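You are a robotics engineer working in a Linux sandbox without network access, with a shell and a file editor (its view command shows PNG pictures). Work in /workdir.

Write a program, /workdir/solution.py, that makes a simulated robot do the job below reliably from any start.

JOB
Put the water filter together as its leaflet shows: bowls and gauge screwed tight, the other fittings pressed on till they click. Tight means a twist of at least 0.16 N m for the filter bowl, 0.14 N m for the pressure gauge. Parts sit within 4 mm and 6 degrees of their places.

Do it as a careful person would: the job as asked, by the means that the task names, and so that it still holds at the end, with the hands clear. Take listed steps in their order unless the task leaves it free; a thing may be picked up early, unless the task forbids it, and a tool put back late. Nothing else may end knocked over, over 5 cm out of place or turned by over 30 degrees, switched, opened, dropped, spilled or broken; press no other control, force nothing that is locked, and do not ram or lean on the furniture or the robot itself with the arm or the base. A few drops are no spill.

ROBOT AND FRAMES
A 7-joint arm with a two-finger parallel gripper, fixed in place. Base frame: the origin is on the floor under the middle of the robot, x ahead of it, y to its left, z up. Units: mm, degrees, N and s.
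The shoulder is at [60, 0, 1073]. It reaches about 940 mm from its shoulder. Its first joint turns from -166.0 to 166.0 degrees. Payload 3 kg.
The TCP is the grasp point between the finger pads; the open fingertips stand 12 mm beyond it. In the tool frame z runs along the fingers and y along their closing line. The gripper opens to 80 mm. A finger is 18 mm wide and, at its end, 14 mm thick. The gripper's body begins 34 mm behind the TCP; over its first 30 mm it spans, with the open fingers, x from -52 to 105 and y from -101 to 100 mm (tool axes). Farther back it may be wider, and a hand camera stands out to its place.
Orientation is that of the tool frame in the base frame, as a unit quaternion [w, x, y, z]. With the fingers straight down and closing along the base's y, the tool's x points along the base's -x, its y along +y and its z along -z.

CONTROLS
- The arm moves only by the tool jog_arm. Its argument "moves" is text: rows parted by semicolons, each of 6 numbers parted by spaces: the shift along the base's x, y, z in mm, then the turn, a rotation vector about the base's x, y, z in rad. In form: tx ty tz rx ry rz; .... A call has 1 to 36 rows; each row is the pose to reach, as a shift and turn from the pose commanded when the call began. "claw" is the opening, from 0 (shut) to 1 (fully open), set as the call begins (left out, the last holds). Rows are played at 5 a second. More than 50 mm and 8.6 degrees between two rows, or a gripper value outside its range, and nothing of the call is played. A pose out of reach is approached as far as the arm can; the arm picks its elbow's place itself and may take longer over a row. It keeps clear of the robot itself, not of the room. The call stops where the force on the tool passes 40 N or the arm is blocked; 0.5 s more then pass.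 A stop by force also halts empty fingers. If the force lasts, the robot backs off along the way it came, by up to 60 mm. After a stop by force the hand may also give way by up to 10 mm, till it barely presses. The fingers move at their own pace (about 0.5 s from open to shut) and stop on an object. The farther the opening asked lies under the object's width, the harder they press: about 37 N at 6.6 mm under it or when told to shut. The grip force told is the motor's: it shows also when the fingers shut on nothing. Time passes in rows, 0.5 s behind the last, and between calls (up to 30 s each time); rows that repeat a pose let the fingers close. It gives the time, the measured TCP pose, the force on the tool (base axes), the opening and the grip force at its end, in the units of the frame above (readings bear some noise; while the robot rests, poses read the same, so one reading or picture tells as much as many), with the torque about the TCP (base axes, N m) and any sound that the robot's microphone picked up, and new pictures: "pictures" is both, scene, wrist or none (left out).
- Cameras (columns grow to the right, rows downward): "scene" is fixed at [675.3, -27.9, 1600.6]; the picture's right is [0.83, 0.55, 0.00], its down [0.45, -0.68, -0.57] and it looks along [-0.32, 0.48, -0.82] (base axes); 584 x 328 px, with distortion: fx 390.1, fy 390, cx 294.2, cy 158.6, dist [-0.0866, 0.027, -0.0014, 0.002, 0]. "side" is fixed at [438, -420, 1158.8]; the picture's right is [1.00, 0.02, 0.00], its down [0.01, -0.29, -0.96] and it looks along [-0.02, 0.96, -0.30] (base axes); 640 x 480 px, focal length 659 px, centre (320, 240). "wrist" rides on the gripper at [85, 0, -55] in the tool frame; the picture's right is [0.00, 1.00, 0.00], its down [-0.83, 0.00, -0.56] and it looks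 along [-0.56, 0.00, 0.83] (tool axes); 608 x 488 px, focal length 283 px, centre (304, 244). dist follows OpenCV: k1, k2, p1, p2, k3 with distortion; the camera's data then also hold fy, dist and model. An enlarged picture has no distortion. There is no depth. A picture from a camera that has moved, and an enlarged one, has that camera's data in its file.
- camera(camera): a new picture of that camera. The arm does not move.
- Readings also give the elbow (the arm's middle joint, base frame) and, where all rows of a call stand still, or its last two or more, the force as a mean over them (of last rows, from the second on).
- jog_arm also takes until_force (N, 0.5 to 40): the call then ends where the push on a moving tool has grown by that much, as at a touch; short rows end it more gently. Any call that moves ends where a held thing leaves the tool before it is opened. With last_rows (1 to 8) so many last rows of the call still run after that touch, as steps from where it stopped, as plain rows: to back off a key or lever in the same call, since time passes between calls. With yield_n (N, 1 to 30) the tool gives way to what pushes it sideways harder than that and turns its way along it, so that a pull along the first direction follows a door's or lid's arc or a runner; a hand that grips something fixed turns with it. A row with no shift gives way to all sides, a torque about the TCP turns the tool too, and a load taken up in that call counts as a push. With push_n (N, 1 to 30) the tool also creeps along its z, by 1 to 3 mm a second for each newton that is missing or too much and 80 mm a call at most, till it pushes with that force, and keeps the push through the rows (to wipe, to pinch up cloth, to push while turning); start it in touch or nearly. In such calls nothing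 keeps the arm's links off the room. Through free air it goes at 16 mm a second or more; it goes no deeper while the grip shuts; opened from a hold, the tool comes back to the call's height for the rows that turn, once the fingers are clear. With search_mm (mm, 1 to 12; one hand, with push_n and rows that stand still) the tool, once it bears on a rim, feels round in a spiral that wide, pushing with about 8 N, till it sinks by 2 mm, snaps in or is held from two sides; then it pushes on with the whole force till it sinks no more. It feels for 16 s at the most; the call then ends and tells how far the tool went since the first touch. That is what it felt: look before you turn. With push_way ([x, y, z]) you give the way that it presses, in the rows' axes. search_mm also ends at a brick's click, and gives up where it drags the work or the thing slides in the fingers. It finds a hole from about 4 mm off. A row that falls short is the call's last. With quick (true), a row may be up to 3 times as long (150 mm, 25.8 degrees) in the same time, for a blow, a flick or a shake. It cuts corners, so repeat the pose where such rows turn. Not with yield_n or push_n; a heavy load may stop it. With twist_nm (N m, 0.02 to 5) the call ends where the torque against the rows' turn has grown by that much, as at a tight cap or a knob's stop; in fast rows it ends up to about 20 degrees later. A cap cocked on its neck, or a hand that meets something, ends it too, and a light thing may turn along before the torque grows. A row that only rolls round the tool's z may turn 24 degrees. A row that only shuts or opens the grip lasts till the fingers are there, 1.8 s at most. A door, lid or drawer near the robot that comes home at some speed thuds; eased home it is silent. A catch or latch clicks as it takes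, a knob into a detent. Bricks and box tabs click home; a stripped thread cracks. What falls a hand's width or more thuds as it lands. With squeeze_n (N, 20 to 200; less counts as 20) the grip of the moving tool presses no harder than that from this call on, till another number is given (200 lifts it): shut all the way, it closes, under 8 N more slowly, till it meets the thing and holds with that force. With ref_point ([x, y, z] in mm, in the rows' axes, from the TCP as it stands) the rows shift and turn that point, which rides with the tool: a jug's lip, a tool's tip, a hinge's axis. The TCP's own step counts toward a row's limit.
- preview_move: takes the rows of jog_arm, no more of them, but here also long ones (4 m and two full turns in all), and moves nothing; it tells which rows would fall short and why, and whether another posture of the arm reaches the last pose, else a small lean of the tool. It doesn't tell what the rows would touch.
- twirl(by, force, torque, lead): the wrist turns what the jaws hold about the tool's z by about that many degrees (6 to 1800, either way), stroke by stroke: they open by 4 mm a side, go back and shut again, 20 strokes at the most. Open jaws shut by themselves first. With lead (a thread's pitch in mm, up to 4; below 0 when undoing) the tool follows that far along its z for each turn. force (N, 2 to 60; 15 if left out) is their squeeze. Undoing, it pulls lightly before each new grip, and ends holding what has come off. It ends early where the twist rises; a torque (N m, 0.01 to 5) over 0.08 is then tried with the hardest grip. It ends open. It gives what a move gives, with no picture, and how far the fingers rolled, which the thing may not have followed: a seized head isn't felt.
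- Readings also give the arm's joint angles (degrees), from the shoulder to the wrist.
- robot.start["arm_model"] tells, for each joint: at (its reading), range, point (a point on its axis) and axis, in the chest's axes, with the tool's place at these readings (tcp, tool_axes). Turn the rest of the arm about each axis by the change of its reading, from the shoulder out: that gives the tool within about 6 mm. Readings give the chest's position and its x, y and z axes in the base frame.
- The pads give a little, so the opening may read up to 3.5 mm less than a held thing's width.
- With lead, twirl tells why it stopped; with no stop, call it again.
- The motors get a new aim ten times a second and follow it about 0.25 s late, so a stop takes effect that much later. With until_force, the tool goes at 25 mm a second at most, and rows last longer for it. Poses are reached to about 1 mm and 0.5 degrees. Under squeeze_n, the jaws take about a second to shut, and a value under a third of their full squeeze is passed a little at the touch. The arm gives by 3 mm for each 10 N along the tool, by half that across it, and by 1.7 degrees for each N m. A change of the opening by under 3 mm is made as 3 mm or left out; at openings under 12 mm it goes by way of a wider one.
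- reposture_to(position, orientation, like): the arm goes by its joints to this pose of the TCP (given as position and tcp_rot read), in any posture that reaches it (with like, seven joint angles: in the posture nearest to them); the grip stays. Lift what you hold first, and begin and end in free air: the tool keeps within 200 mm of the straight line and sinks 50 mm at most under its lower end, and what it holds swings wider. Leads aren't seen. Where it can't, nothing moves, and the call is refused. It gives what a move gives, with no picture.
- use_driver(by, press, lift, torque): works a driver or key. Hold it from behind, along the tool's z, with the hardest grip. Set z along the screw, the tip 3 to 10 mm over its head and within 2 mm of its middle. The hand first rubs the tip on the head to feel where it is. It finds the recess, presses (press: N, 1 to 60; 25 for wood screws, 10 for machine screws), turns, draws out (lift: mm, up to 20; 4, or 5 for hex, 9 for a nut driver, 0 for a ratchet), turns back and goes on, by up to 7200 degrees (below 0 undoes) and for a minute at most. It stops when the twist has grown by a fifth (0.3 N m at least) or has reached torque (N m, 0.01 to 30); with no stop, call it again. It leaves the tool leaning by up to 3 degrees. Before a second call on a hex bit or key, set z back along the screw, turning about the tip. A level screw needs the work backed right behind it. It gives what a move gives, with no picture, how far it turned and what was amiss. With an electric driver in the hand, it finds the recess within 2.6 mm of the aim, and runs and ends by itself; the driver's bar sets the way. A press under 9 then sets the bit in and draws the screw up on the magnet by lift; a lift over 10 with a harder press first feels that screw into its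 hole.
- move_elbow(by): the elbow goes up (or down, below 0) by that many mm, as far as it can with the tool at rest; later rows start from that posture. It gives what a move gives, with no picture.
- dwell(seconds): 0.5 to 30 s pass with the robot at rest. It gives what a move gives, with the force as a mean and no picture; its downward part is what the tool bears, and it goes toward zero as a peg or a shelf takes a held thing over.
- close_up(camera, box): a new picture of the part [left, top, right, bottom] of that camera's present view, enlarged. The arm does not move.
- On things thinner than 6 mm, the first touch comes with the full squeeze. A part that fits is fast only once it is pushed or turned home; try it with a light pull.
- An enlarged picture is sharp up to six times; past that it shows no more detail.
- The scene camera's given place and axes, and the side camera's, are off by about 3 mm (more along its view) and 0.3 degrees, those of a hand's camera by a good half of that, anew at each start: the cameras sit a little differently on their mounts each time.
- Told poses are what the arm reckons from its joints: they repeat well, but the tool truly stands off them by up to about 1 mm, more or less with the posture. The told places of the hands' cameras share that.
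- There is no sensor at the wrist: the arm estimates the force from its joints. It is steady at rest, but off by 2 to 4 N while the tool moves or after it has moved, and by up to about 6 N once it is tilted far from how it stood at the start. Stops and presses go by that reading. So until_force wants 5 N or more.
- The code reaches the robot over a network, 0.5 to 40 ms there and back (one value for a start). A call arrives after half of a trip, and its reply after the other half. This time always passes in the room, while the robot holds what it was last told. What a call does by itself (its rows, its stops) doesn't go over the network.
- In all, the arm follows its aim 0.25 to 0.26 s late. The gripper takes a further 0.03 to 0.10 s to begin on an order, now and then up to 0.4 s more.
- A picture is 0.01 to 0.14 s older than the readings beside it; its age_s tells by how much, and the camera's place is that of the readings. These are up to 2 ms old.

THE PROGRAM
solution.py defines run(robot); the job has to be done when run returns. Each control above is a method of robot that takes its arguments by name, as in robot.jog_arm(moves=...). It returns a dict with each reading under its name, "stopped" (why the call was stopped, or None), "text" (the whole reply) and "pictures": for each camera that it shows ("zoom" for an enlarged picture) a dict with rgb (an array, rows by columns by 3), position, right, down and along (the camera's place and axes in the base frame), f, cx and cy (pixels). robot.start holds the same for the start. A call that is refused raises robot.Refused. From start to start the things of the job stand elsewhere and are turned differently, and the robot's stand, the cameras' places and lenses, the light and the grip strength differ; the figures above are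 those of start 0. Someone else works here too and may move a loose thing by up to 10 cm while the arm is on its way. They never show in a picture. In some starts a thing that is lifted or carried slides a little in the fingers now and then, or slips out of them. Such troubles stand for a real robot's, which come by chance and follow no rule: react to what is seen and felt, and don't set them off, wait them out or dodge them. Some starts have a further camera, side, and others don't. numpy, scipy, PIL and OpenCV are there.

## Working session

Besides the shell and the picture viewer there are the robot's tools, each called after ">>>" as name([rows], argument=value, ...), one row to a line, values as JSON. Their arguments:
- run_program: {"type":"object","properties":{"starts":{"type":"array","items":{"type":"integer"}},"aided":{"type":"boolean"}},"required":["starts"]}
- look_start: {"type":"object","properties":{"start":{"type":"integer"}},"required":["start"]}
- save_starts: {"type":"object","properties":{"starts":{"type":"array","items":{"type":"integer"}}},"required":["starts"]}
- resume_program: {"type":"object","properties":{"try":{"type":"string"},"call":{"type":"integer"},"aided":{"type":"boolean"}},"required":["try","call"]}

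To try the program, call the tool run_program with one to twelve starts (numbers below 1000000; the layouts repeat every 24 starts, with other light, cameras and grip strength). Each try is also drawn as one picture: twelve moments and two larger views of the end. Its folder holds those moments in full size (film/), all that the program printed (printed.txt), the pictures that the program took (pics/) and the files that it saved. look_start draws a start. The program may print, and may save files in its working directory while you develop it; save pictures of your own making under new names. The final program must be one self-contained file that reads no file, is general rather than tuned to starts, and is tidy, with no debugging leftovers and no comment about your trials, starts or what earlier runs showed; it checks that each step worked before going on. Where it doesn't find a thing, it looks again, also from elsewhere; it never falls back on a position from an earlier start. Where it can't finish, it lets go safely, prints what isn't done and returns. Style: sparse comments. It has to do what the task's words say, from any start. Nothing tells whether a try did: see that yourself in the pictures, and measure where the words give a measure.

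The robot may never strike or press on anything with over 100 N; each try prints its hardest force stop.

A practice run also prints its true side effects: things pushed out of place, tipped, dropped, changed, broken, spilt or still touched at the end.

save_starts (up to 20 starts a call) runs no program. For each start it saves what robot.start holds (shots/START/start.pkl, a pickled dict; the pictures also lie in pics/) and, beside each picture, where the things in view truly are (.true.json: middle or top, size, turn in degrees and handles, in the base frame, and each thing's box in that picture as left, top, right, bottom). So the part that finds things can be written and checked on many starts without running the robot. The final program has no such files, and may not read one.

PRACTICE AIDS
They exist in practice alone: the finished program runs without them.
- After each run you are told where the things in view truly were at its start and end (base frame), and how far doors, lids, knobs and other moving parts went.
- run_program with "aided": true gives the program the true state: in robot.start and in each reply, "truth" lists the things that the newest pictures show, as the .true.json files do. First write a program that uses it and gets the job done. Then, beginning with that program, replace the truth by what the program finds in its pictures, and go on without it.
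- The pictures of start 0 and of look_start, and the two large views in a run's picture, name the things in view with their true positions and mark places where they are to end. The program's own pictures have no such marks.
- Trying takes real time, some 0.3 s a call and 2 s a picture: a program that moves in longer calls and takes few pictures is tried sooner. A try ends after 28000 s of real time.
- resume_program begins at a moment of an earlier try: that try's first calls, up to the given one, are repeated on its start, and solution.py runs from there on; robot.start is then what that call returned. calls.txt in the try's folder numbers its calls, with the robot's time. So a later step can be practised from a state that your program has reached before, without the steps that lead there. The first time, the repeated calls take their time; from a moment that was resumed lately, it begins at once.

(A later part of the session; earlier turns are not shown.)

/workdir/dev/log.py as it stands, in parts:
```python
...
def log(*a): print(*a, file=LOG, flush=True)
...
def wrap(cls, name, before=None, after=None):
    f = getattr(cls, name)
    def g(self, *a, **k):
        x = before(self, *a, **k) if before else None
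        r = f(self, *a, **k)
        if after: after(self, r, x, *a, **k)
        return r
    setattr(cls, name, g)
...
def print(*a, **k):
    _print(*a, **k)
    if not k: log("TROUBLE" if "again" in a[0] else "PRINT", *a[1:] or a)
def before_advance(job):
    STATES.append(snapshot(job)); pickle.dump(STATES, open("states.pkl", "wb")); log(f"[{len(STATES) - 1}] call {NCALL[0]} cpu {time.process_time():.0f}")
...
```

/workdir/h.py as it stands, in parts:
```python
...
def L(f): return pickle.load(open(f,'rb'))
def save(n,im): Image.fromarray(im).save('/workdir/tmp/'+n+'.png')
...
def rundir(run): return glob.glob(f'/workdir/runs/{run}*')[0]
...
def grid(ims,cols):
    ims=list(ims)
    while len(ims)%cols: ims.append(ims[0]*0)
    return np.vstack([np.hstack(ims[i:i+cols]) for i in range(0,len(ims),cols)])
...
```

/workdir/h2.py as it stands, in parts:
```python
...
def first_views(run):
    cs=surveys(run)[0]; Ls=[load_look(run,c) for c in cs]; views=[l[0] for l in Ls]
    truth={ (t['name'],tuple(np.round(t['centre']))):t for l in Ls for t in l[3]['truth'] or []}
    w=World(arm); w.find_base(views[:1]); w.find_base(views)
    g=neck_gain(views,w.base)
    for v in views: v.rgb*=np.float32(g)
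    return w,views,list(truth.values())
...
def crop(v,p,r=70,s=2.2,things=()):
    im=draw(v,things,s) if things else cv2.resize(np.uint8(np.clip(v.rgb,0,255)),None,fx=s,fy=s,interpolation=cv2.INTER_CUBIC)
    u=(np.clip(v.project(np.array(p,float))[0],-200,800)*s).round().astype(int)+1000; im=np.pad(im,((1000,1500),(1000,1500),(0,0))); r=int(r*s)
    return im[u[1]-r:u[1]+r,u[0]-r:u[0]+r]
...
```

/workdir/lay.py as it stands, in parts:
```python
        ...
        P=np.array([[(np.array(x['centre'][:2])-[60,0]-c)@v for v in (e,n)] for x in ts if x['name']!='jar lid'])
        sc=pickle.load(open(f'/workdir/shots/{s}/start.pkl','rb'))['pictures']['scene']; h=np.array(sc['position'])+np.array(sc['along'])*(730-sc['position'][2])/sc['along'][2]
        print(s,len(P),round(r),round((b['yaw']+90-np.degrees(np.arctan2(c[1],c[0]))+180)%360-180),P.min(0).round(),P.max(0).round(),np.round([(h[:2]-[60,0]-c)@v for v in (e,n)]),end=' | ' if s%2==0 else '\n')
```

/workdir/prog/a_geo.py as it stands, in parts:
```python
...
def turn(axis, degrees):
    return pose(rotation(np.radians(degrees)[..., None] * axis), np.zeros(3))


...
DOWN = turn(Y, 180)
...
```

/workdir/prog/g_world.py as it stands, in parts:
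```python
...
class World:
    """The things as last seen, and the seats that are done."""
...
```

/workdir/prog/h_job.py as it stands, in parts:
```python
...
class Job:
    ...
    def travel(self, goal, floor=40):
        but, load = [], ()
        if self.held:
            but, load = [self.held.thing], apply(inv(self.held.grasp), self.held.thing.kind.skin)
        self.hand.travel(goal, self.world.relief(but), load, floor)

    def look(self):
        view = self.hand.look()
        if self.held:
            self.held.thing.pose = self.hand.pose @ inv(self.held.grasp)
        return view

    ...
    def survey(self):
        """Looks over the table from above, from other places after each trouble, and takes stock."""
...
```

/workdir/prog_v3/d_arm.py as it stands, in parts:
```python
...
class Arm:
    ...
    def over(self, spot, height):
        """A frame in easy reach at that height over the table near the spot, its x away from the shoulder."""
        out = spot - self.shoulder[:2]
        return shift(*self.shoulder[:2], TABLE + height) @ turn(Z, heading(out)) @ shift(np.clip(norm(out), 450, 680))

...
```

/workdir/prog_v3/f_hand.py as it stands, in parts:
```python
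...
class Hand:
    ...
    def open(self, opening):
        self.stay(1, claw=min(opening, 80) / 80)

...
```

```bash
cd /workdir && ls runs | tail -8; ls runs/039_start103 | head -30; cat v.sh; cat h2.py; cat t20.py; W=170 ./v.sh 039_start103 | head -120
```

```text
037_start89
037_start90
037_start93
037_start95
038_start90
039_start100
039_start103
039_start99
calls.txt
film
film.png
log.txt
look0006.pkl
look0009.pkl
look0012.pkl
look0015.pkl
look0024.pkl
look0027.pkl
look0030.pkl
look0033.pkl
look0039.pkl
look0042.pkl
look0045.pkl
look0048.pkl
look0052.pkl
look0057.pkl
look0062.pkl
look0067.pkl
look0081.pkl
look0084.pkl
look0087.pkl
look0090.pkl
look0094.pkl
look0108.pkl
look0111.pkl
look0114.pkl
look0117.pkl
look0121.pkl
#!/bin/bash
# v.sh RUN [grep -v pattern]: compact log
grep -v "^\[\|${2:-pictures\|preview}" /workdir/runs/$1*/log.txt | sed 's/np.float64//g; s/  */ /g; s/ -0\. / 0 /g; s/ 0\. / 0 /g; s/the commanded.*//; s/the force on the tool changed by as much as was asked/TOUCH/; s/stopped in //; s/ t[0-9.]* n/ n/; s/until_force/uf/; s/follow filter base/base/; s/ Tz[-0-9.]*//' | tr -d "'," | cut -c1-${W:-140}
exec(open('/workdir/h.py').read())
CENTRE = {"filter base": (0,0,40), "seal": (0,0,6), "filter bowl": (0,0,66), "spout": (29.75,0,73), "inlet elbow": (7,0,16)}
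def versus(thing,truth):
    c = apply(thing.pose, CENTRE.get(thing.kind.name, thing.kind.middle))
    ts = [t for t in truth if thing.kind.name in t["name"]]
    if not ts: return "none"
    t = min(ts, key=lambda t: norm(c - t["centre"]))
    return f"at {c.round()} err {c - t['centre']} tilt {angle(thing.pose[:3,2], Z):.0f}/{t['tilt']}"
def first_views(run):
    cs=surveys(run)[0]; Ls=[load_look(run,c) for c in cs]; views=[l[0] for l in Ls]
    truth={ (t['name'],tuple(np.round(t['centre']))):t for l in Ls for t in l[3]['truth'] or []}
    w=World(arm); w.find_base(views[:1]); w.find_base(views)
    g=neck_gain(views,w.base)
    for v in views: v.rgb*=np.float32(g)
    return w,views,list(truth.values())
def err(t,truth):
    c = apply(t.pose, CENTRE.get(t.kind.name, t.kind.middle))
    return min([norm(c-x['centre'])+(50 if abs(angle(t.pose[:3,2],Z)-x['tilt'])>30 and not t.kind.reversible else 0) for x in truth if t.kind.name in x['name']]+[99])
def crop(v,p,r=70,s=2.2,things=()):
    im=draw(v,things,s) if things else cv2.resize(np.uint8(np.clip(v.rgb,0,255)),None,fx=s,fy=s,interpolation=cv2.INTER_CUBIC)
    u=(np.clip(v.project(np.array(p,float))[0],-200,800)*s).round().astype(int)+1000; im=np.pad(im,((1000,1500),(1000,1500),(0,0))); r=int(r*s)
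    return im[u[1]-r:u[1]+r,u[0]-r:u[0]+r]
def load_bench(f):
    st,vs=L(f if '/' in f else glob.glob(f'/workdir/tmp/bench/*start{f}.pkl')[0]); return state_world(st),[mkview(d) for d in vs]
# first-survey detection test on logged runs: t20.py RUN...
exec(open('/workdir/h2.py').read())
for run in sys.argv[1:]:
    try: w,views,truth=first_views(run)
    except Exception as e: print(run,'n/a',repr(e)[:50]); continue
    t0=time.time(); w.take_stock(views,None,False); out=[]
    for k in PARTS:
        f=w.of(k); sc=[judge(k,t.pose,views,w.hiders(k,[t]))[0] for t in f]; e=[err(t,truth) for t in f]
        if min(sc+[1])<0.55 or max(e+[0])>7 or len(f)<k.count: out.append(k.name[:3]+k.name[-2:]+' '+','.join(f'{a:.2f}'[1:]+(f'!{x:.0f}' if x>7 else '') for a,x in zip(sc,e))+('MISS' if len(f)<k.count else ''))
    dump_world(w,run)
    print(run,f'{time.time()-t0:.0f}s','L',len(w.of(LEAFLET)),' '.join(out),flush=True)
survey
 #1 n1 {claw: 1.0} p[506.8 153.1 995.5] F[0.1 -0.1 0.3] w80.2 g0 q[19 -7 0 139 0 48 19] 
 #3 n1 {camera: wrist} p[506.8 153.1 995.5] F[0.1 -0.1 0.3] w80.2 g0 q[19 -7 0 139 0 48 19] 
 #5 n33 {} p[461.8 355.7 1097.7] F[2.9 -1.8 -0.1] w80.2 g0 q[44 -14 -3 142 -27 22 -142] 
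 #8 n10 {} p[251.3 568.7 1097.6] F[3.1 -1.0 -1.5] w80.2 g0 q[60 -4 11 131 -23 22 -145] 
 #11 n12 {} p[554.7 315.6 1097.7] F[3.6 1.7 -0.7] w80.2 g0 q[39 -6 -6 133 -26 22 -143] 
 #14 n8 {} p[369.1 388.8 1098.6] F[5.4 -0.5 -2.1] w80.2 g0 q[52 -22 -1 149 -25 22 -143] 
TROUBLE not to be seen: ceramic cartridge carbon cartridge filter bowl
 #16 n3 {} p[369.4 389.0 1098.8] F[5.2 -0.1 -1.5] w80.2 g0 q[52 -22 -1 149 -25 22 -143] 
 #17 n1 {claw: 1.0} p[369.4 389.0 1098.8] F[5.2 -0.2 -1.5] w80.2 g0 q[52 -22 -1 149 -25 22 -143] 
 #18 n1 {claw: 1.0} p[369.4 389.0 1098.8] F[5.2 -0.2 -1.5] w80.2 g0 q[52 -22 -1 149 -25 22 -143] 
 #19 n11 {} p[369.4 389.0 1099.6] F[1.4 -0.1 -0.7] w80.2 g0 q[52 -22 -1 149 -26 22 -143] 
 #20 n1 {claw: 1.0} p[369.4 389.0 1099.5] F[1.3 0.0 -0.8] w80.2 g0 q[52 -22 -1 149 -26 22 -143] 
 #21 n1 {position: [369.3625130773254 388.95568454446664 1110.0] like: [51.540922692404514 -10.327391347837274 0.0 124.39042384096776 0.018287310790649478 65.935542190480
survey
 #23 n8 {} p[462.5 354.2 1096.9] F[3.3 0.1 -0.8] w80.2 g0 q[46 -15 -5 142 -27 21 -142] 
 base True score 0.83 share 0.99 moved [ 0.2 0.1 0 ] 0.0 err [-0.6 1.9 0 ] tilt 0.0/0 yaw -44.9/-45.0
 #26 n10 {} p[251.0 569.0 1097.8] F[3.0 0.7 -1.1] w80.2 g0 q[62 -4 10 130 -22 22 -145] 
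 #29 n12 {} p[553.9 315.7 1097.4] F[3.5 0.0 -1.8] w80.2 g0 q[40 -6 -8 133 -26 22 -143] 
 #32 n8 {} p[369.0 389.4 1099.2] F[2.6 -0.6 -1.3] w80.2 g0 q[53 -22 -2 149 -26 22 -142] 
TROUBLE not to be seen: ceramic cartridge carbon cartridge filter bowl
 #34 n3 {} p[369.1 389.4 1099.2] F[3.1 -0.8 -1.9] w80.2 g0 q[53 -22 -2 149 -26 22 -142] 
 #35 n1 {claw: 1.0} p[369.1 389.4 1099.2] F[3.1 -0.8 -1.9] w80.2 g0 q[53 -22 -2 149 -26 22 -142] 
 #36 n1 {position: [369.53464821151914 389.0172028343134 1110.0] like: [51.52979477293725 -10.300501685654934 0.0 124.36181624719363 0.018287464366569042 65.9372601256593
survey
 #38 n9 {} p[435.9 368.0 1096.6] F[2.4 -0.1 -0.2] w80.2 g0 q[49 -16 -5 144 -27 21 -142] 
 base True score 0.80 share 1.00 moved [ 0.3 0.2 0 ] 0.0 err [-0.5 1.9 0 ] tilt 0.0/0 yaw -44.9/-45.0
 #41 n9 {} p[246.2 543.1 1097.6] F[2.6 -1.3 -2.3] w80.2 g0 q[63 -8 8 136 -22 21 -146] 
 #44 n10 {} p[534.5 351.7 1096.7] F[2.6 0.9 0.3] w80.2 g0 q[44 -5 -8 132 -25 22 -144] 
 #47 n8 {} p[327.0 417.4 1099.2] F[4.0 0.0 1.4] w80.2 g0 q[55 -22 2 150 -23 21 -145] 
 missing [] leaflets 1
take seal at [549.3 628.5 736. ] -> seat cost 1.4 lean 77 grip 1
 #49 n1 {claw: 0.5} p[327.6 417.5 1099.2] F[4.1 -0.9 -0.3] w39.9 g0 q[55 -22 2 149 -23 22 -145] 
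 #51 n27 {} p[548.2 627.6 820.8] F[2.0 -1.0 0.8] w39.9 g0 q[56 60 -6 63 5 49 5] 
 follow seal True score 0.89 share 1.00 moved [ 0.9 -1.9 0 ] 0.0 err [ 0.2 0.6 0 ] tilt 0.0/0 yaw -0.0/116.0
 #53 n16 {uf: 8} p[549.5 625.5 750.0] F[0.6 -1.3 0.3] w39.9 g0 q[56 69 -6 59 5 45 5] 
 #54 n4 {claw: 0 squeeze_n: 20} p[549.6 625.5 750.1] F[0.8 -1.2 0.4] w25.5 g18 q[56 69 -6 59 5 45 5] 
deliver seal seat
 #56 n30 {} p[453.2 582.4 851.0] F[1.7 -0.6 -0.4] w25.5 g18 q[36 50 27 79 -22 64 -158] 
 base True score 0.63 share 0.69 moved [-0.6 -1.2 0 ] 0.0 err [-1.3 0.6 0 ] tilt 0.0/0 yaw -44.9/-45.0
 in hand: err [ 0.1 -0.3 -0.1] tilt 0.2/0 yaw -135.1/-64.0
 #58 n20 {uf: 6} p[452.9 581.5 827.5] F[1.1 -0.9 -1.1] w27.4 g24 q[36 52 27 79 -22 62 -158] row 11: TOUCH; 
 #59 n8 {push_n: 10 search_mm: 5} p[453.4 580.8 798.2] F[0.6 0.1 0.5] w28.5 g22 q[36 55 26 79 -23 59 -158] row 8: it sank and bears again or is held from two sides; 
 #60 n1 {claw: 0.5} p[453.4 580.8 798.1] F[0.7 0.1 0.5] w39.5 g0 q[36 55 26 79 -23 59 -158] 
 #61 n3 {} p[453.4 580.9 858.7] F[0.1 -1.8 -1.2] w39.5 g0 q[35 50 28 80 -22 64 -159] 
 base True score 0.63 share 0.74 moved [-0. 0.1 0 ] 0.0 err [-1.3 0.6 0 ] tilt 0.0/0 yaw -44.9/-45.0
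 fit seat seal score 0.73>0.84 share 0.85 by [ 0 -1.3 -0.8] [ 0.2 0 0 ] err [-2. 0.1 -0.8] tilt 0.2/0 yaw -44.9/-63.0
take seal at [447.2 306.9 736. ] -> seat cost 0.6 lean 00 grip 0
 #63 n1 {claw: 0.5} p[453.6 580.9 858.3] F[0.3 -1.7 -0.6] w39.5 g0 q[35 50 28 80 -22 64 -159] 
 #65 n36 {} p[449.9 324.1 813.6] F[1.4 0.6 0.9] w39.5 g0 q[56 22 -14 135 13 26 47] 
 #66 n2 {} p[447.7 307.1 808.5] F[2.2 -0.6 0.0] w39.5 g0 q[58 21 -17 138 15 23 58] 
 follow seal True score 0.91 share 1.00 moved [ 0.7 -1.9 0 ] 0.0 err [-0.2 -1. 0 ] tilt 0.0/0 yaw -0.0/37.0
 #68 n13 {uf: 8} p[448.2 305.4 748.3] F[1.7 0.5 0.0] w39.5 g0 q[53 31 -11 135 20 16 54] 
 #69 n4 {claw: 0 squeeze_n: 20} p[448.2 305.4 748.3] F[1.6 0.3 -0.1] w25.8 g20 q[53 31 -11 135 20 16 54] 
deliver seal seat
 #71 n6 {} p[460.7 345.7 823.7] F[1.2 -2.7 -0.2] w25.5 g20 q[54 22 -12 131 12 28 44] 
 #72 n2 {claw: 0.42} p[469.2 374.2 823.2] F[1.8 -1.1 -0.7] w33.4 g0 q[51 25 -8 126 10 30 32] 
 #73 n2 {} p[469.0 373.9 823.1] F[1.6 -0.9 -0.7] w33.4 g0 q[51 25 -8 126 10 29 32] 
 #74 n2 {claw: 0} p[469.0 373.9 823.1] F[1.6 -0.9 -0.7] w0.0 g28 q[51 25 -8 126 10 29 32] 
TROUBLE PROVOKED drop of seal at row 6/21 z 93
 #75 n3 {} p[469.0 373.9 823.1] F[1.6 -0.9 -0.7] w0.0 g28 q[51 25 -8 126 10 29 32] 
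 #76 n1 {claw: 0.12} p[469.0 373.9 823.1] F[1.6 -0.9 -0.7] w9.9 g0 q[51 25 -8 126 10 29 32] 
 #77 n12 {} p[468.6 373.8 1059.5] F[1.5 1.2 -1.4] w9.9 g0 q[52 2 -10 118 2 60 39] 
 #78 n1 {position: [468.44449549709003 373.8404982147973 1110.0] like: [42.455240385872195 -0.5061324983206761 0.0 113.23409385964779 -0.02766677165715605 67.288126267620
survey
 #80 n34 {} p[434.0 355.2 1097.4] F[6.3 0.9 0.0] w9.9 g0 q[63 -19 -19 145 -38 24 -134] 
 base True score 0.82 share 0.98 moved [0.8 1.4 0 ] 0.0 err [-0.5 2. 0 ] tilt 0.0/0 yaw -44.9/-45.0
 #83 n10 {} p[252.1 568.8 1099.5] F[3.5 -2.6 -1.9] w9.9 g0 q[78 -4 -7 130 -25 23 -144] 
 #86 n12 {} p[554.5 315.1 1097.1] F[5.0 1.2 0.0] w9.9 g0 q[61 -7 -29 133 -32 23 -139] 
 #89 n7 {} p[370.4 389.0 1098.2] F[4.1 -0.2 -0.4] w9.9 g0 q[66 -22 -15 148 -37 24 -134] 
 missing [] leaflets 1
take seal at [460.5 383.3 736. ] -> seat cost 0.5 lean 00 grip 0
 #91 n1 {claw: 0.5} p[370.5 389.0 1098.3] F[3.0 -0.8 -0.6] w39.9 g0 q[66 -22 -15 148 -37 24 -134] 
 #93 n28 {} p[460.8 383.0 816.9] F[2.0 -0.9 0.9] w39.9 g0 q[59 26 -14 126 13 29 5] 
 follow seal True score 0.91 share 1.00 moved [ 1.3 -1. 0 ] 0.0 err [ 0.8 0.3 0 ] tilt 0.0/0 yaw 0.0/40.0
 #95 n15 {uf: 8} p[462.4 382.1 748.4] F[1.4 -0.2 0.5] w39.9 g0 q[57 36 -11 123 18 22 1] 
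 #96 n4 {claw: 0 squeeze_n: 20} p[462.2 382.5 748.5] F[1.2 -0.2 0.7] w26.2 g18 q[57 36 -11 123 18 22 1] 
deliver seal seat
 #98 n12 {} p[506.4 510.4 849.6] F[2.1 -1.2 -1.2] w26.2 g17 q[52 38 -4 97 4 45 -38] 
 #99 n1 {claw: 0.43} p[513.1 522.5 849.1] F[2.4 -0.9 0.8] w34.2 g0 q[51 40 -3 93 3 47 -42] 
 #100 n2 {} p[513.1 522.5 849.1] F[2.3 -1.0 0.8] w34.2 g0 q[51 40 -3 93 3 47 -42] 
 #101 n2 {claw: 0} p[513.1 522.5 849.1] F[2.4 -1.0 0.7] w0.0 g28 q[51 40 -3 93 3 47 -42] 
TROUBLE PROVOKED drop of seal at row 12/13 z 119
 #102 n3 {} p[513.1 522.5 849.1] F[2.3 -1.0 0.8] w0.0 g28 q[51 40 -3 93 3 47 -42] 
 #103 n1 {claw: 0.12} p[513.1 522.5 849.1] F[2.3 -0.9 0.8] w9.9 g0 q[51 40 -3 93 3 47 -42] 
 #104 n11 {} p[513.1 521.9 1060.1] F[1.0 -0.4 -0.2] w9.9 g0 q[50 26 -1 84 1 70 -41] 
 #105 n1 {position: [505.2059436825414 514.0823853221139 1110.0] like: [49.13377105589435 23.03659074276388 0.0 81.14914738541444 -0.0016607219750033925 75.79890861406048
survey
 #107 n17 {} p[461.6 500.6 1098.1] F[3.8 0.9 -0.2] w9.9 g0 q[42 3 10 123 -25 23 -144] 
 base True score 0.74 share 1.00 moved [-0.1 -0.2 0 ] 0.0 err [-0.8 1.6 0 ] tilt 0.0/0 yaw -44.9/-45.0
 #110 n8 {} p[232.4 576.1 1096.2] F[3.3 -0.6 -0.7] w9.9 g0 q[52 -4 22 131 -21 21 -146] 
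 #113 n12 {} p[549.9 330.1 1096.5] F[2.9 -0.6 -0.1] w9.9 g0 q[31 -5 3 133 -23 22 -145] 
 #116 n7 {} p[355.6 364.8 1099.0] F[4.5 0.1 0.5] w9.9 g0 q[47 -27 4 154 -20 22 -147] 
 fit seat seal score 0.00>0.00 share 3.76 by [-0.1 0.1 2.5] [-0. 0 -0.] err [23.6 33.2 18.5] tilt 0.0/180 yaw -44.9/133.0
 missing [] leaflets 1
take seal at [487.9 491. 767.5] -> seat cost 1.0 lean 00 grip 0
 #118 n1 {claw: 0.5} p[356.4 365.1 1099.2] F[4.4 0.0 0.5] w39.9 g0 q[48 -27 4 154 -19 22 -147] 
 #120 n26 {} p[488.9 491.1 848.7] F[2.0 -0.5 1.2] w39.9 g0 q[47 34 2 104 -2 42 5] 
 follow seal True score 0.90 share 0.86 moved [ 1.1 -1.2 0 ] 0.0 err [ 0 0.8 -0.5] tilt 0.0/180 yaw 0.0/133.0
 #122 n15 {uf: 8} p[489.6 490.5 780.2] F[2.2 0.3 1.4] w39.9 g0 q[47 42 2 102 -2 36 5] 
 #123 n4 {claw: 0 squeeze_n: 20} p[489.6 490.5 780.3] F[2.4 0.3 1.4] w26.6 g18 q[47 42 2 102 -2 36 5] 
deliver seal seat
 #125 n9 {} p[513.5 523.5 849.0] F[2.4 -0.7 -0.4] w26.6 g18 q[43 41 7 92 -6 47 -23] 
 base True score 0.85 share 0.83 moved [ 0.7 -0.9 0 ] 0.0 err [-0. 0.7 0 ] tilt 0.0/0 yaw -44.9/-45.0
 in hand: err [ 0.4 0.4 -0.4] tilt 0.4/180 yaw 74.9/163.0
 #127 n20 {uf: 6} p[514.4 522.7 825.4] F[1.1 0.5 1.6] w26.6 g18 q[43 43 6 92 -6 45 -22] row 12: TOUCH; 
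 #128 n8 {push_n: 10 search_mm: 5} p[513.9 521.5 796.1] F[2.3 0.4 -2.2] w29.6 g22 q[43 46 6 92 -7 42 -22] row 8: it sank and bears again or is held from two sides; 
 #129 n1 {claw: 0.5} p[513.9 521.4 796.0] F[1.7 1.1 -2.1] w39.5 g0 q[43 46 6 92 -7 42 -22] 
 #130 n3 {} p[513.5 521.0 856.0] F[1.5 0.0 -0.1] w39.5 g0 q[43 40 7 94 -6 47 -22] 
 base True score 0.85 share 0.82 moved [ 0.5 -0.1 0 ] 0.0 err [0.4 0.6 0 ] tilt 0.0/0 yaw -45.0/-45.0
 fit seat seal score 0.83>0.87 share 0.84 by [-0.2 0.7 -1.6] [-0.1 0 -0. ] err [ 0.1 1.6 -1.6] tilt 0.1/180 yaw -45.0/162.0
take seal at [411.9 748.5 736. ] -> seat cost 1.5 lean 1414 grip 0
 #132 n1 {claw: 0.5} p[513.6 521.3 856.0] F[1.7 0.0 0.1] w39.5 g0 q[43 40 7 94 -6 47 -22] 
 #134 n25 {} p[410.8 747.0 809.3] F[2.1 -0.4 -0.5] w39.5 g0 q[47 70 32 56 -40 47 -159] 
 follow seal True score 0.91 share 1.00 moved [-0.2 -2.1 0 ] 0.0 err [-1.2 0.4 0 ] tilt 0.0/0 yaw 0.0/-48.0
 #136 n14 {uf: 8} p[410.7 744.7 748.3] F[1.3 -0.4 0.5] w39.5 g0 q[49 78 30 51 -41 44 -160] 
 #137 n4 {claw: 0 squeeze_n: 20} p[410.7 744.5 748.2] F[1.2 -0.5 0.5] w25.5 g19 q[49 78 30 51 -41 44 -160] 
deliver seal seat
 #139 n6 {} p[435.1 714.4 796.9] F[2.0 -1.7 1.6] w25.5 g18 q[47 68 27 59 -37 49 -141] 
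 #140 n2 {claw: 0.42} p[451.8 692.3 802.2] F[1.4 -1.0 -0.9] w33.4 g0 q[46 66 25 62 -35 51 -129] 
```

```bash
cd /workdir && export OMP_NUM_THREADS=1; cat h.py; cat lk.py; rm -f tmp/lk.png; python3 lk.py 039_start103 2 6 9 12 15; python3 t20.py 039_start103
```

```text
# common offline harness: exec(open('/workdir/h.py').read())
import sys,time,pickle,glob,json,os,re
exec(''.join(open(f).read()+'\n' for f in sorted(glob.glob('/workdir/prog/*.py'))))
from PIL import Image
np.set_printoptions(precision=1,suppress=True,linewidth=160)
def L(f): return pickle.load(open(f,'rb'))
def save(n,im): Image.fromarray(im).save('/workdir/tmp/'+n+'.png')
ALL=[BASE,LEAFLET,HOLDER,*LIDS,*PARTS]
arm=Arm(L('/workdir/shots/0/start.pkl'))
def kind_of(n,c): return [k for k in ALL if k.name==n and (n!='jar lid' or k.marks[0].colour==c)][0]
def mkview(d):
    v=View.__new__(View); v.__dict__.update(d); v.u8=d['rgb']; v.rgb=np.float32(d['rgb']); v.size=np.array(v.rgb.shape[1::-1])
    v.fingers=[Solid(v.tool@s.frame,s.half+1.5) for s in fingers(d.get('opening',80))]; return v
def draw(v,things,s=2):
    im=cv2.resize(np.uint8(np.clip(v.rgb,0,255)),None,fx=s,fy=s,interpolation=cv2.INTER_CUBIC)
    for t in things:
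        if not (t.kind.marks or t.kind.edges): continue
        oth=[x for o in things if o is not t for x in o.solids]+v.fingers
        P=seen_outline(t.kind,t.pose,v,oth)[0]
        for u in v.project(P)[0]: cv2.circle(im,(int((u[0]+.5)*s),int((u[1]+.5)*s)),1 if s>1.5 else 0,(0,255,0),-1)
    return im
def rundir(run): return glob.glob(f'/workdir/runs/{run}*')[0]
def state_world(s):
    w=World(arm); arm.mishaps=[]
    w.things=[Thing(ALL[k],T,None if i is None else SEATS[i],tu,x[-1] if x else 0) for k,T,i,tu,*x in s['things']]; w.done=[SEATS[i] for i in s['done']]; w.ground=s['ground']
    if w.of(BASE): w.base=w.of(BASE)[0]; w.base.kind=assembly(w.done); w.site=w.base.pose
    return w
def old(run,s):
    if int(run[:3])<=22:
        sw=lambda i:{10:11,11:10}.get(i,i)
        s['things']=[(k,T,sw(i),tu) for k,T,i,tu in s['things']]; s['done']=[sw(i) for i in s['done']]
        if s['held']: s['held']=(s['held'][0],sw(s['held'][1]),*s['held'][2:])
    return s
def load_state(run,k): s=old(run,L(rundir(run)+'/states.pkl')[k]); return state_world(s),s
def load_look(run,call):
    d=L(rundir(run)+f'/look{call:04d}.pkl'); s=old(run,d['state']); v=mkview(d['view']); w=state_world(s); held=None
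    ps=[p for p in sorted(glob.glob(rundir(run)+'/pics/*_wrist.png'),key=lambda p:int(os.path.basename(p).split('_')[0])) if '/000_' not in p]; ls=looks(run)
    if len(ps)==len(ls):
        rgb=cv2.GaussianBlur(np.float32(Image.open(ps[ls.index(call)]).convert('RGB'))*np.float32(s['gain']),(0,0),0.6)
        assert np.abs(np.clip(rgb,0,255)-v.rgb).mean()<2
        v.rgb=rgb
    if s['held'] and s['held'][0] is not None: held=w.things[s['held'][0]]; held.pose=v.tool@inv(s['held'][6])
    return v,w,held,d
def looks(run): return sorted(int(f[-8:-4]) for f in glob.glob(rundir(run)+'/look*.pkl'))
def world_of(s):
    w=World(arm); arm.mishaps=[]; w.things=[Thing(kind_of(n,c),T) for n,c,T in L(f'/workdir/tmp/worlds/{s}.pkl')]; w.base=w.of(BASE)[0]; w.site=w.base.pose
    w.ground=cv2.convexHull(np.float32([t.pose[:2,3] if t.kind is LEAFLET else t.middle[:2] for t in w.things]))
    return w
def any_world(a): return load_state(a.split(':')[0],int(a.split(':')[1]))[0] if ':' in a else world_of(int(a))
def lean(T): return int(angle(-T[:3,2],Z))
def solids(things): return [s for t in things for s in t.solids]
COL={'red':(255,40,40),'orange':(255,150,0),'green':(0,200,0),'blue':(60,60,255),'black':(0,0,0),'white':(255,255,255),'clear':(150,200,255),'yellow':(255,255,0),None:(120,120,120)}
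def top(things,s=0.5,label='',ground=None):
    e=unit([t for t in things if t.kind is LEAFLET or t.kind.name=='filter base'][0].pose[:2,3]-[60,0]); n=np.array([e[1],-e[0]])
    im=np.full((int(700*s),int(960*s),3),(190,160,130),np.uint8)
    def px(p): p=p[...,:2]-[60,0]; return np.stack([(p@n+480)*s,(1000-p@e)*s],-1)
    for r in (500,600,700,800,900): cv2.circle(im,tuple(int(x) for x in px(np.array([60,0.]))),int(r*s),(160,130,100) if r!=800 else (100,60,40),1)
    for so in sorted(solids(things),key=lambda so:so.surface(30)[:,2].max()):
        cv2.fillConvexPoly(im,cv2.convexHull(px(so.surface(5)).astype(np.int32)),COL.get(so.colour,(200,200,200)))
    if ground is not None: cv2.polylines(im,[px(ground.reshape(-1,2)).astype(np.int32)],True,(255,0,255),1)
    cv2.putText(im,label,(5,20),0,0.7,(0,0,0),2)
    return im
def grid(ims,cols):
    ims=list(ims)
    while len(ims)%cols: ims.append(ims[0]*0)
    return np.vstack([np.hstack(ims[i:i+cols]) for i in range(0,len(ims),cols)])
def why(P,T,relief):
    poses=T@P.kind.symmetries
    tools=(poses[:,None]@P.grasps).reshape(-1,4,4); op=np.tile(P.widths+GAP,len(poses))
    lean, slope = angle(tools[:, :3, 2], -Z), np.abs(90 - angle(tools[:, :3, 1], Z))
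    ok=(lean<92)&(slope<20); tools,op,lean=tools[ok],op[ok],lean[ok]
    if not len(op): return 'no grasp'
    q,ok=arm.postures(tools); n0=len(ok); tools,op,q,lean=tools[ok],op[ok],q[ok],lean[ok]
    if not len(q): return 'no ik'
    own=Relief(Thing(P.kind,poses[0]).solids)
    tips, body = cloud(tools, finger_skin(op)), cloud(tools, HAND_SKIN)
    joints = arm.forward(q)[1]
    links = np.concatenate([joints[:, 4:5] + share * (joints[:, 3:4] - joints[:, 4:5]) + LINK_SKIN for share in (0, 0.2, 0.4)], 1).transpose(2,0,1)
    T=dict(tipT=tips[2].min(1)>TABLE+1.5,bodyT=body[2].min(1)>TABLE+4,ownT=own.margins(tips)>0,ownB=own.margins(body)>1,links=relief.rise(links)<0,tips=relief.margins(tips)>0,body=relief.margins(body)>2)
    a=np.ones(len(q),bool); o=f'ik {len(q)}/{n0} lean {lean.min():.0f}-{lean.max():.0f} '
    for k,v in T.items(): a&=v; o+=f'{k} {a.sum()} '
    return o

def dump_world(w,name):
    pickle.dump(dict(things=[(0 if t is w.base else ALL.index(t.kind),t.pose,SEATS.index(t.seat) if t.seat else None,t.turned,t.doubts) for t in w.things],done=[SEATS.index(s) for s in w.done],ground=w.ground),open(f'/workdir/tmp/stuck_{name}.pkl','wb'))
_any_world=any_world
def any_world(a): return state_world(L(f'/workdir/tmp/stuck_{a[1:]}.pkl')) if a[0]=='@' else _any_world(a)
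def surveys(run):
    """[(calls of the 4 looks)] for each survey in the log"""
    out=[]; cur=None
    for l in open(rundir(run)+'/log.txt'):
        if l.startswith('survey'): cur=[]; out.append(cur)
        elif l[0]=='[': cur=None
        elif cur is not None and "'wrist'}" in l and 'box' not in l and "'camera'" not in l: cur.append(int(re.search(r'#(\d+)',l)[1]))
    return [c[-4:] for c in out if len(c)>=4]
# lk.py RUN COLS CALL[:x0,y0,x1,y1[:scale]] ... : draws the looks with the believed state
exec(open('/workdir/h.py').read())
ims=[]
for a in sys.argv[3:]:
    c,*box=a.split(':'); v,w,held,d=load_look(sys.argv[1],int(c))
    if box:
        x0,y0,x1,y1=map(int,box[0].split(',')); s=int(box[1]) if len(box)>1 else 2; im=draw(v,w.things,s)[y0*s:y1*s,x0*s:x1*s]
    else: im=draw(v,w.things,1)
    ims.append(np.ascontiguousarray(im)); cv2.putText(ims[-1],c,(3,14),0,0.5,(255,255,0),1)
save('lk',grid(ims,int(sys.argv[2])))
039_start103 103s L 1 cerge MISS carge MISS filwl .85,.78MISS
```

View /workdir/tmp/lk.png

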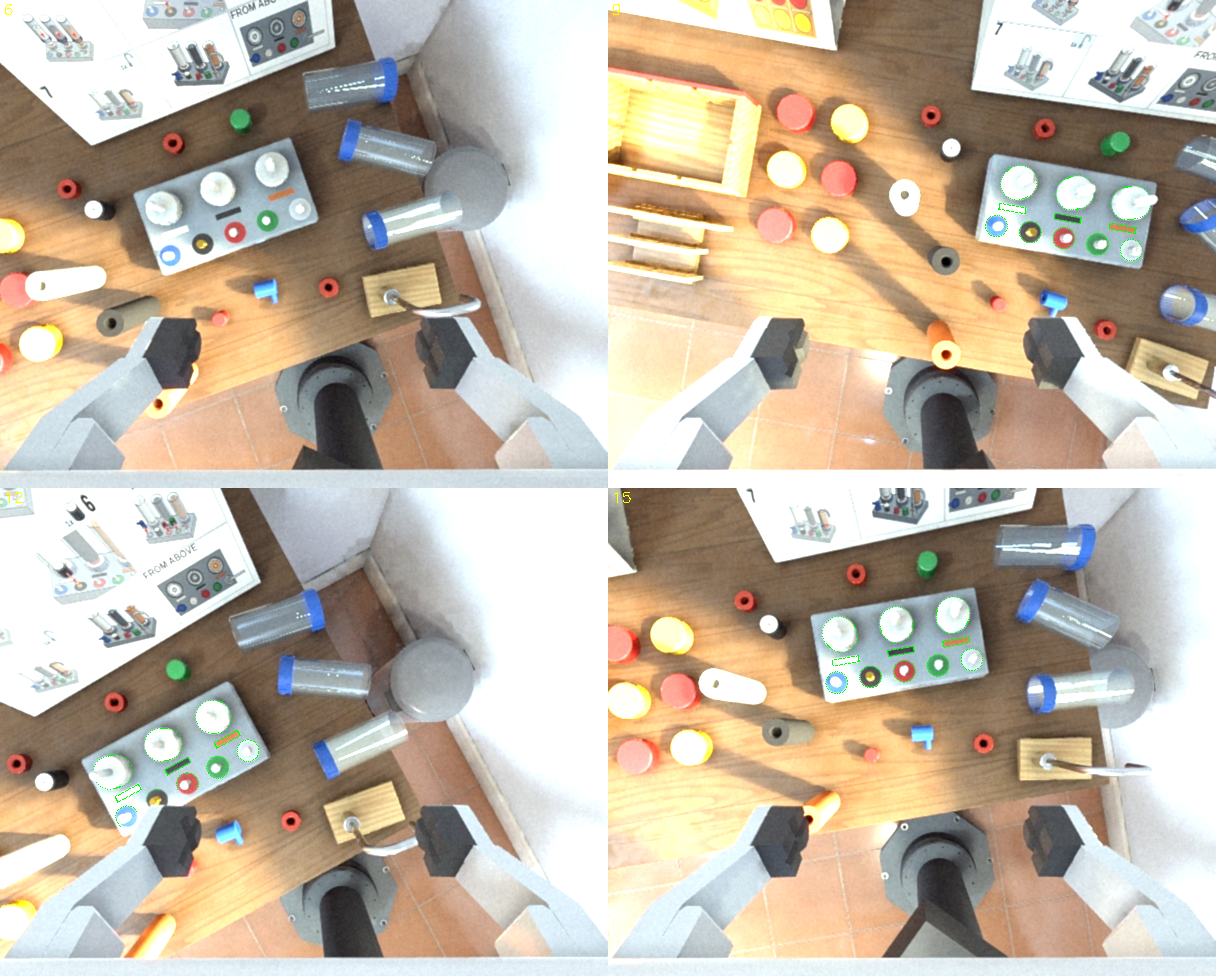

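```bash
cd /workdir && export OMP_NUM_THREADS=1; cat > t21.py <<'E'
exec(open('/workdir/h2.py').read())
run=sys.argv[1]
w,views,truth=first_views(run)
print('gain',L(rundir(run)+'/states.pkl')[3]['gain'])
ims=[]
for t in truth:
    if any(n in t['name'] for n in sys.argv[2].split(',')):
        print(t['name'],t['centre'],t['tilt'])
        for v in views: ims.append(crop(v,t['centre'],60,2.2))
save('a',grid(ims,4))
E
rm -f tmp/a.png; python3 t21.py 039_start103 carbon,ceramic,sediment,cap; ls shots | wc -l; ls shots/0 shots/0/pics
```

```text
gain [1.3 1.3 1.2]
sediment cartridge [300.0, 655.0, 777.0] 0
carbon cartridge [295.0, 554.0, 777.0] 0
ceramic cartridge [226.0, 455.0, 777.0] 0
drain cap [330.0, 440.0, 740.0] 0
24
shots/0:
pics
start.pkl

shots/0/pics:
000_scene.json
000_scene.png
000_scene.true.json
000_side.json
000_side.png
000_side.true.json
000_wrist.json
000_wrist.png
000_wrist.true.json
```

View /workdir/tmp/a.png

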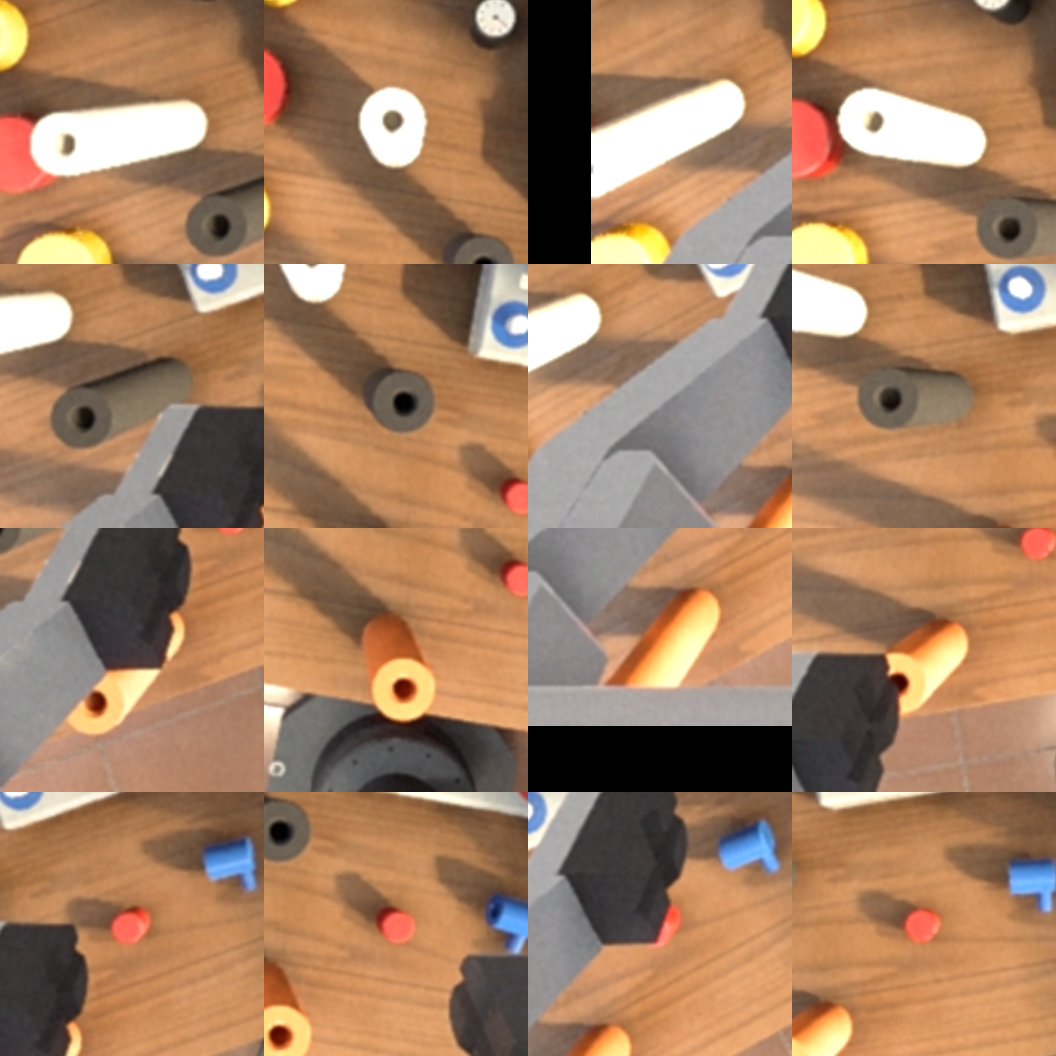

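>>> save_starts(starts=[200,201,202,203,204,205,206,207,208,209,210,211,212,213,214,215,216,217,218,219])

```text
shots/200: start.pkl, pics/000_scene.true.json, pics/000_wrist.true.json, pics/000_side.true.json
shots/201: start.pkl, pics/000_scene.true.json, pics/000_wrist.true.json, pics/000_side.true.json
shots/202: start.pkl, pics/000_scene.true.json, pics/000_wrist.true.json, pics/000_side.true.json
shots/203: start.pkl, pics/000_scene.true.json, pics/000_wrist.true.json, pics/000_side.true.json
shots/204: start.pkl, pics/000_scene.true.json, pics/000_wrist.true.json, pics/000_side.true.json
shots/205: start.pkl, pics/000_scene.true.json, pics/000_wrist.true.json, pics/000_side.true.json
shots/206: start.pkl, pics/000_scene.true.json, pics/000_wrist.true.json, pics/000_side.true.json
shots/207: start.pkl, pics/000_scene.true.json, pics/000_wrist.true.json, pics/000_side.true.json
shots/208: start.pkl, pics/000_scene.true.json, pics/000_wrist.true.json, pics/000_side.true.json
shots/209: start.pkl, pics/000_scene.true.json, pics/000_wrist.true.json, pics/000_side.true.json
shots/210: start.pkl, pics/000_scene.true.json, pics/000_wrist.true.json, pics/000_side.true.json
shots/211: start.pkl, pics/000_scene.true.json, pics/000_wrist.true.json, pics/000_side.true.json
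shots/212: start.pkl, pics/000_scene.true.json, pics/000_wrist.true.json, pics/000_side.true.json
shots/213: start.pkl, pics/000_scene.true.json, pics/000_wrist.true.json, pics/000_side.true.json
shots/214: start.pkl, pics/000_scene.true.json, pics/000_wrist.true.json, pics/000_side.true.json
shots/215: start.pkl, pics/000_scene.true.json, pics/000_wrist.true.json, pics/000_side.true.json
shots/216: start.pkl, pics/000_scene.true.json, pics/000_wrist.true.json, pics/000_side.true.json
shots/217: start.pkl, pics/000_scene.true.json, pics/000_wrist.true.json, pics/000_side.true.json
shots/218: start.pkl, pics/000_scene.true.json, pics/000_wrist.true.json, pics/000_side.true.json
shots/219: start.pkl, pics/000_scene.true.json, pics/000_wrist.true.json, pics/000_side.true.json
```

>>> save_starts(starts=[220,221,222,223,224,225,226,227,228,229,230,231,232,233,234,235,236,237,238,239])

```text
shots/220: start.pkl, pics/000_scene.true.json, pics/000_wrist.true.json, pics/000_side.true.json
shots/221: start.pkl, pics/000_scene.true.json, pics/000_wrist.true.json, pics/000_side.true.json
shots/222: start.pkl, pics/000_scene.true.json, pics/000_wrist.true.json, pics/000_side.true.json
shots/223: start.pkl, pics/000_scene.true.json, pics/000_wrist.true.json, pics/000_side.true.json
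shots/224: start.pkl, pics/000_scene.true.json, pics/000_wrist.true.json, pics/000_side.true.json
shots/225: start.pkl, pics/000_scene.true.json, pics/000_wrist.true.json, pics/000_side.true.json
shots/226: start.pkl, pics/000_scene.true.json, pics/000_wrist.true.json, pics/000_side.true.json
shots/227: start.pkl, pics/000_scene.true.json, pics/000_wrist.true.json, pics/000_side.true.json
shots/228: start.pkl, pics/000_scene.true.json, pics/000_wrist.true.json, pics/000_side.true.json
shots/229: start.pkl, pics/000_scene.true.json, pics/000_wrist.true.json, pics/000_side.true.json
shots/230: start.pkl, pics/000_scene.true.json, pics/000_wrist.true.json, pics/000_side.true.json
shots/231: start.pkl, pics/000_scene.true.json, pics/000_wrist.true.json, pics/000_side.true.json
shots/232: start.pkl, pics/000_scene.true.json, pics/000_wrist.true.json, pics/000_side.true.json
shots/233: start.pkl, pics/000_scene.true.json, pics/000_wrist.true.json, pics/000_side.true.json
shots/234: start.pkl, pics/000_scene.true.json, pics/000_wrist.true.json, pics/000_side.true.json
shots/235: start.pkl, pics/000_scene.true.json, pics/000_wrist.true.json, pics/000_side.true.json
shots/236: start.pkl, pics/000_scene.true.json, pics/000_wrist.true.json, pics/000_side.true.json
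shots/237: start.pkl, pics/000_scene.true.json, pics/000_wrist.true.json, pics/000_side.true.json
shots/238: start.pkl, pics/000_scene.true.json, pics/000_wrist.true.json, pics/000_side.true.json
shots/239: start.pkl, pics/000_scene.true.json, pics/000_wrist.true.json, pics/000_side.true.json
```

```bash
cd /workdir && cat > t22.py <<'E'
exec(open('/workdir/h.py').read())
ims=[]
for s in map(int,sys.argv[2:]):
    d=L(f'shots/{s}/start.pkl'); im=np.uint8(d['pictures']['scene']['rgb'])
    im=cv2.resize(im,(262,147),interpolation=cv2.INTER_AREA); cv2.putText(im,f'{s}/{s%24}',(3,14),0,0.5,(255,255,0),2); ims.append(im)
save('a',grid(ims,int(sys.argv[1])))
E
rm -f tmp/a.png; python3 t22.py 6 $(seq 200 239)
```

```text
(no output)
```

View /workdir/tmp/a.png

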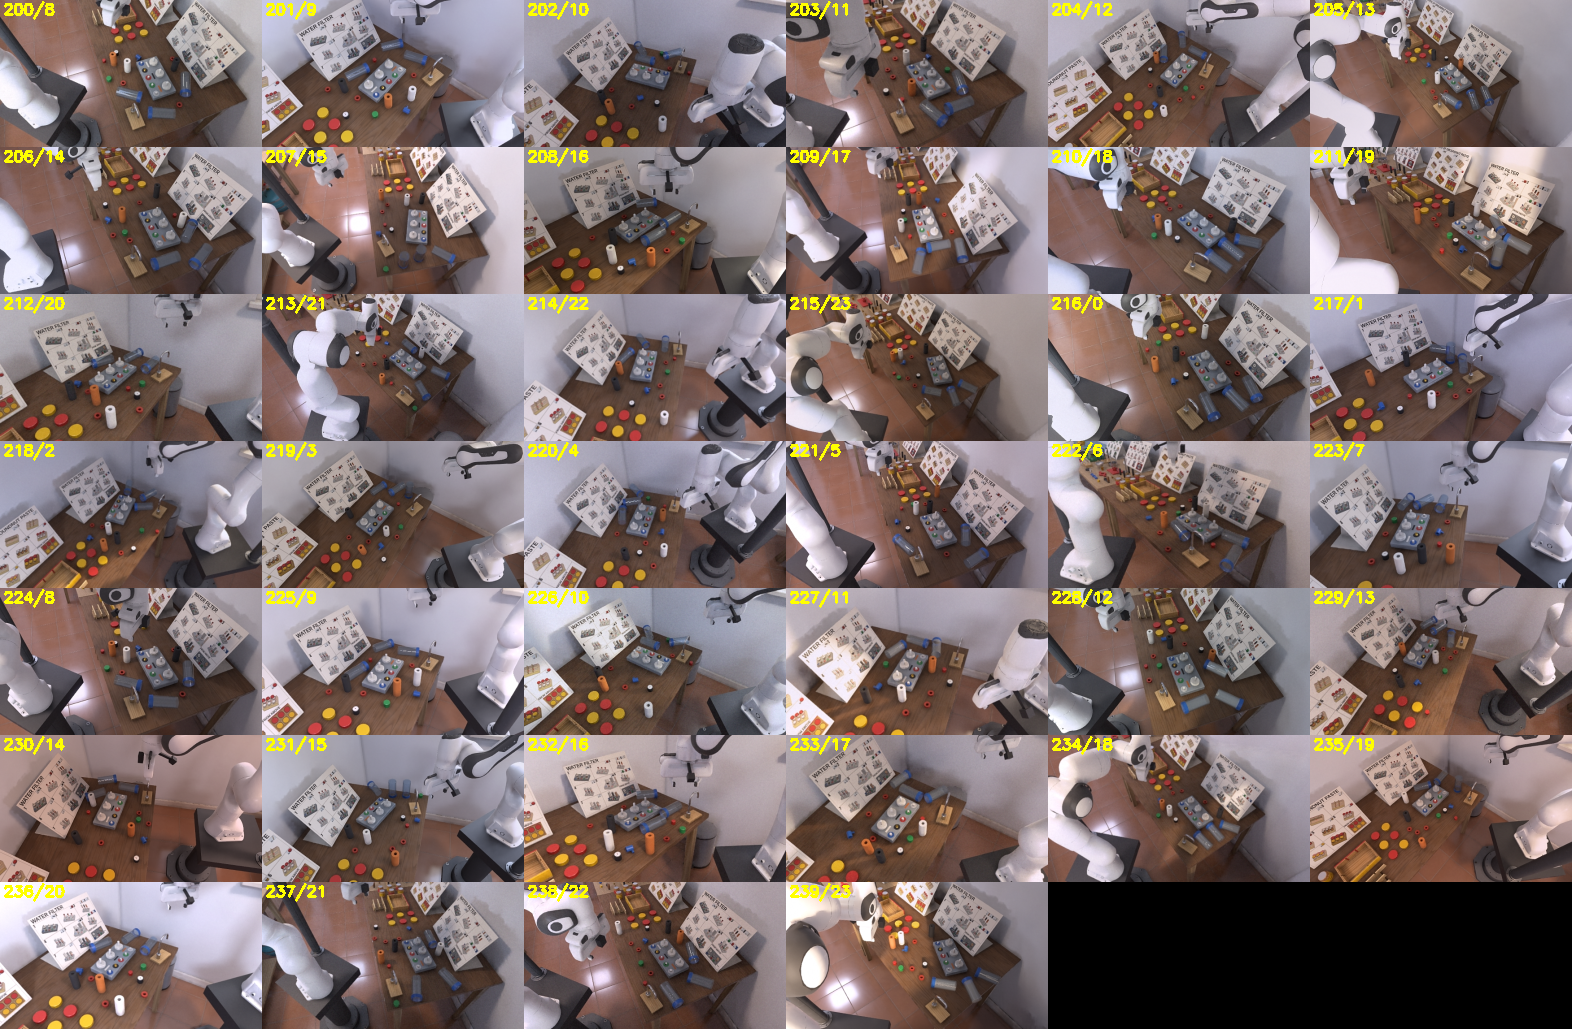

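```bash
cd /workdir && ls dev; cat build.sh; cat > dev/survey.py <<'E'
# survey only, development only
World.take_stock = lambda w, *a, **k: None
def run(robot):
    job = Job(robot)
    for job.troubles in (0,):
        before_advance(job)
        try: job.survey()
        except Trouble as t: log("TROUBLE", t)
        job.world.ground = np.zeros((3, 1, 2), np.float32)
    before_advance(job)
    for name in ("carbon", "ceramic", "sediment", "gauge"):
        t = [t for L in TRUTHS for t in L if name in t["name"]]
        if t:
            try:
                job.travel(job.hand.arm.over(np.array(t[0]["centre"][:2]), 200) @ turn(Z, 165) @ DOWN, floor=170); job.look()
            except Trouble as t: log("TROUBLE", t)
TRUTHS = []
wrap(Hand, "look", after=lambda h, *a, **k: TRUTHS.append(h.reading.get("truth") or []))
E
./build.sh dev/log.py dev/survey.py
```

```text
_resume.py
drop.py
elbowloop.py
fetch.py
log.py
noslide.py
settle.py
survey.py
x.py
#!/bin/bash
# build.sh [dev files...]: concatenates prog/*.py (and dev files) into solution.py
cd /workdir
python3 - "$@" <<'PY'
import sys,glob
parts=[open(f).read().strip('\n') for f in sorted(glob.glob('prog/*.py'))+sys.argv[1:]]
open('solution.py','w').write('\n\n\n'.join(parts)+'\n')
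PY
python3 -m py_compile solution.py
```

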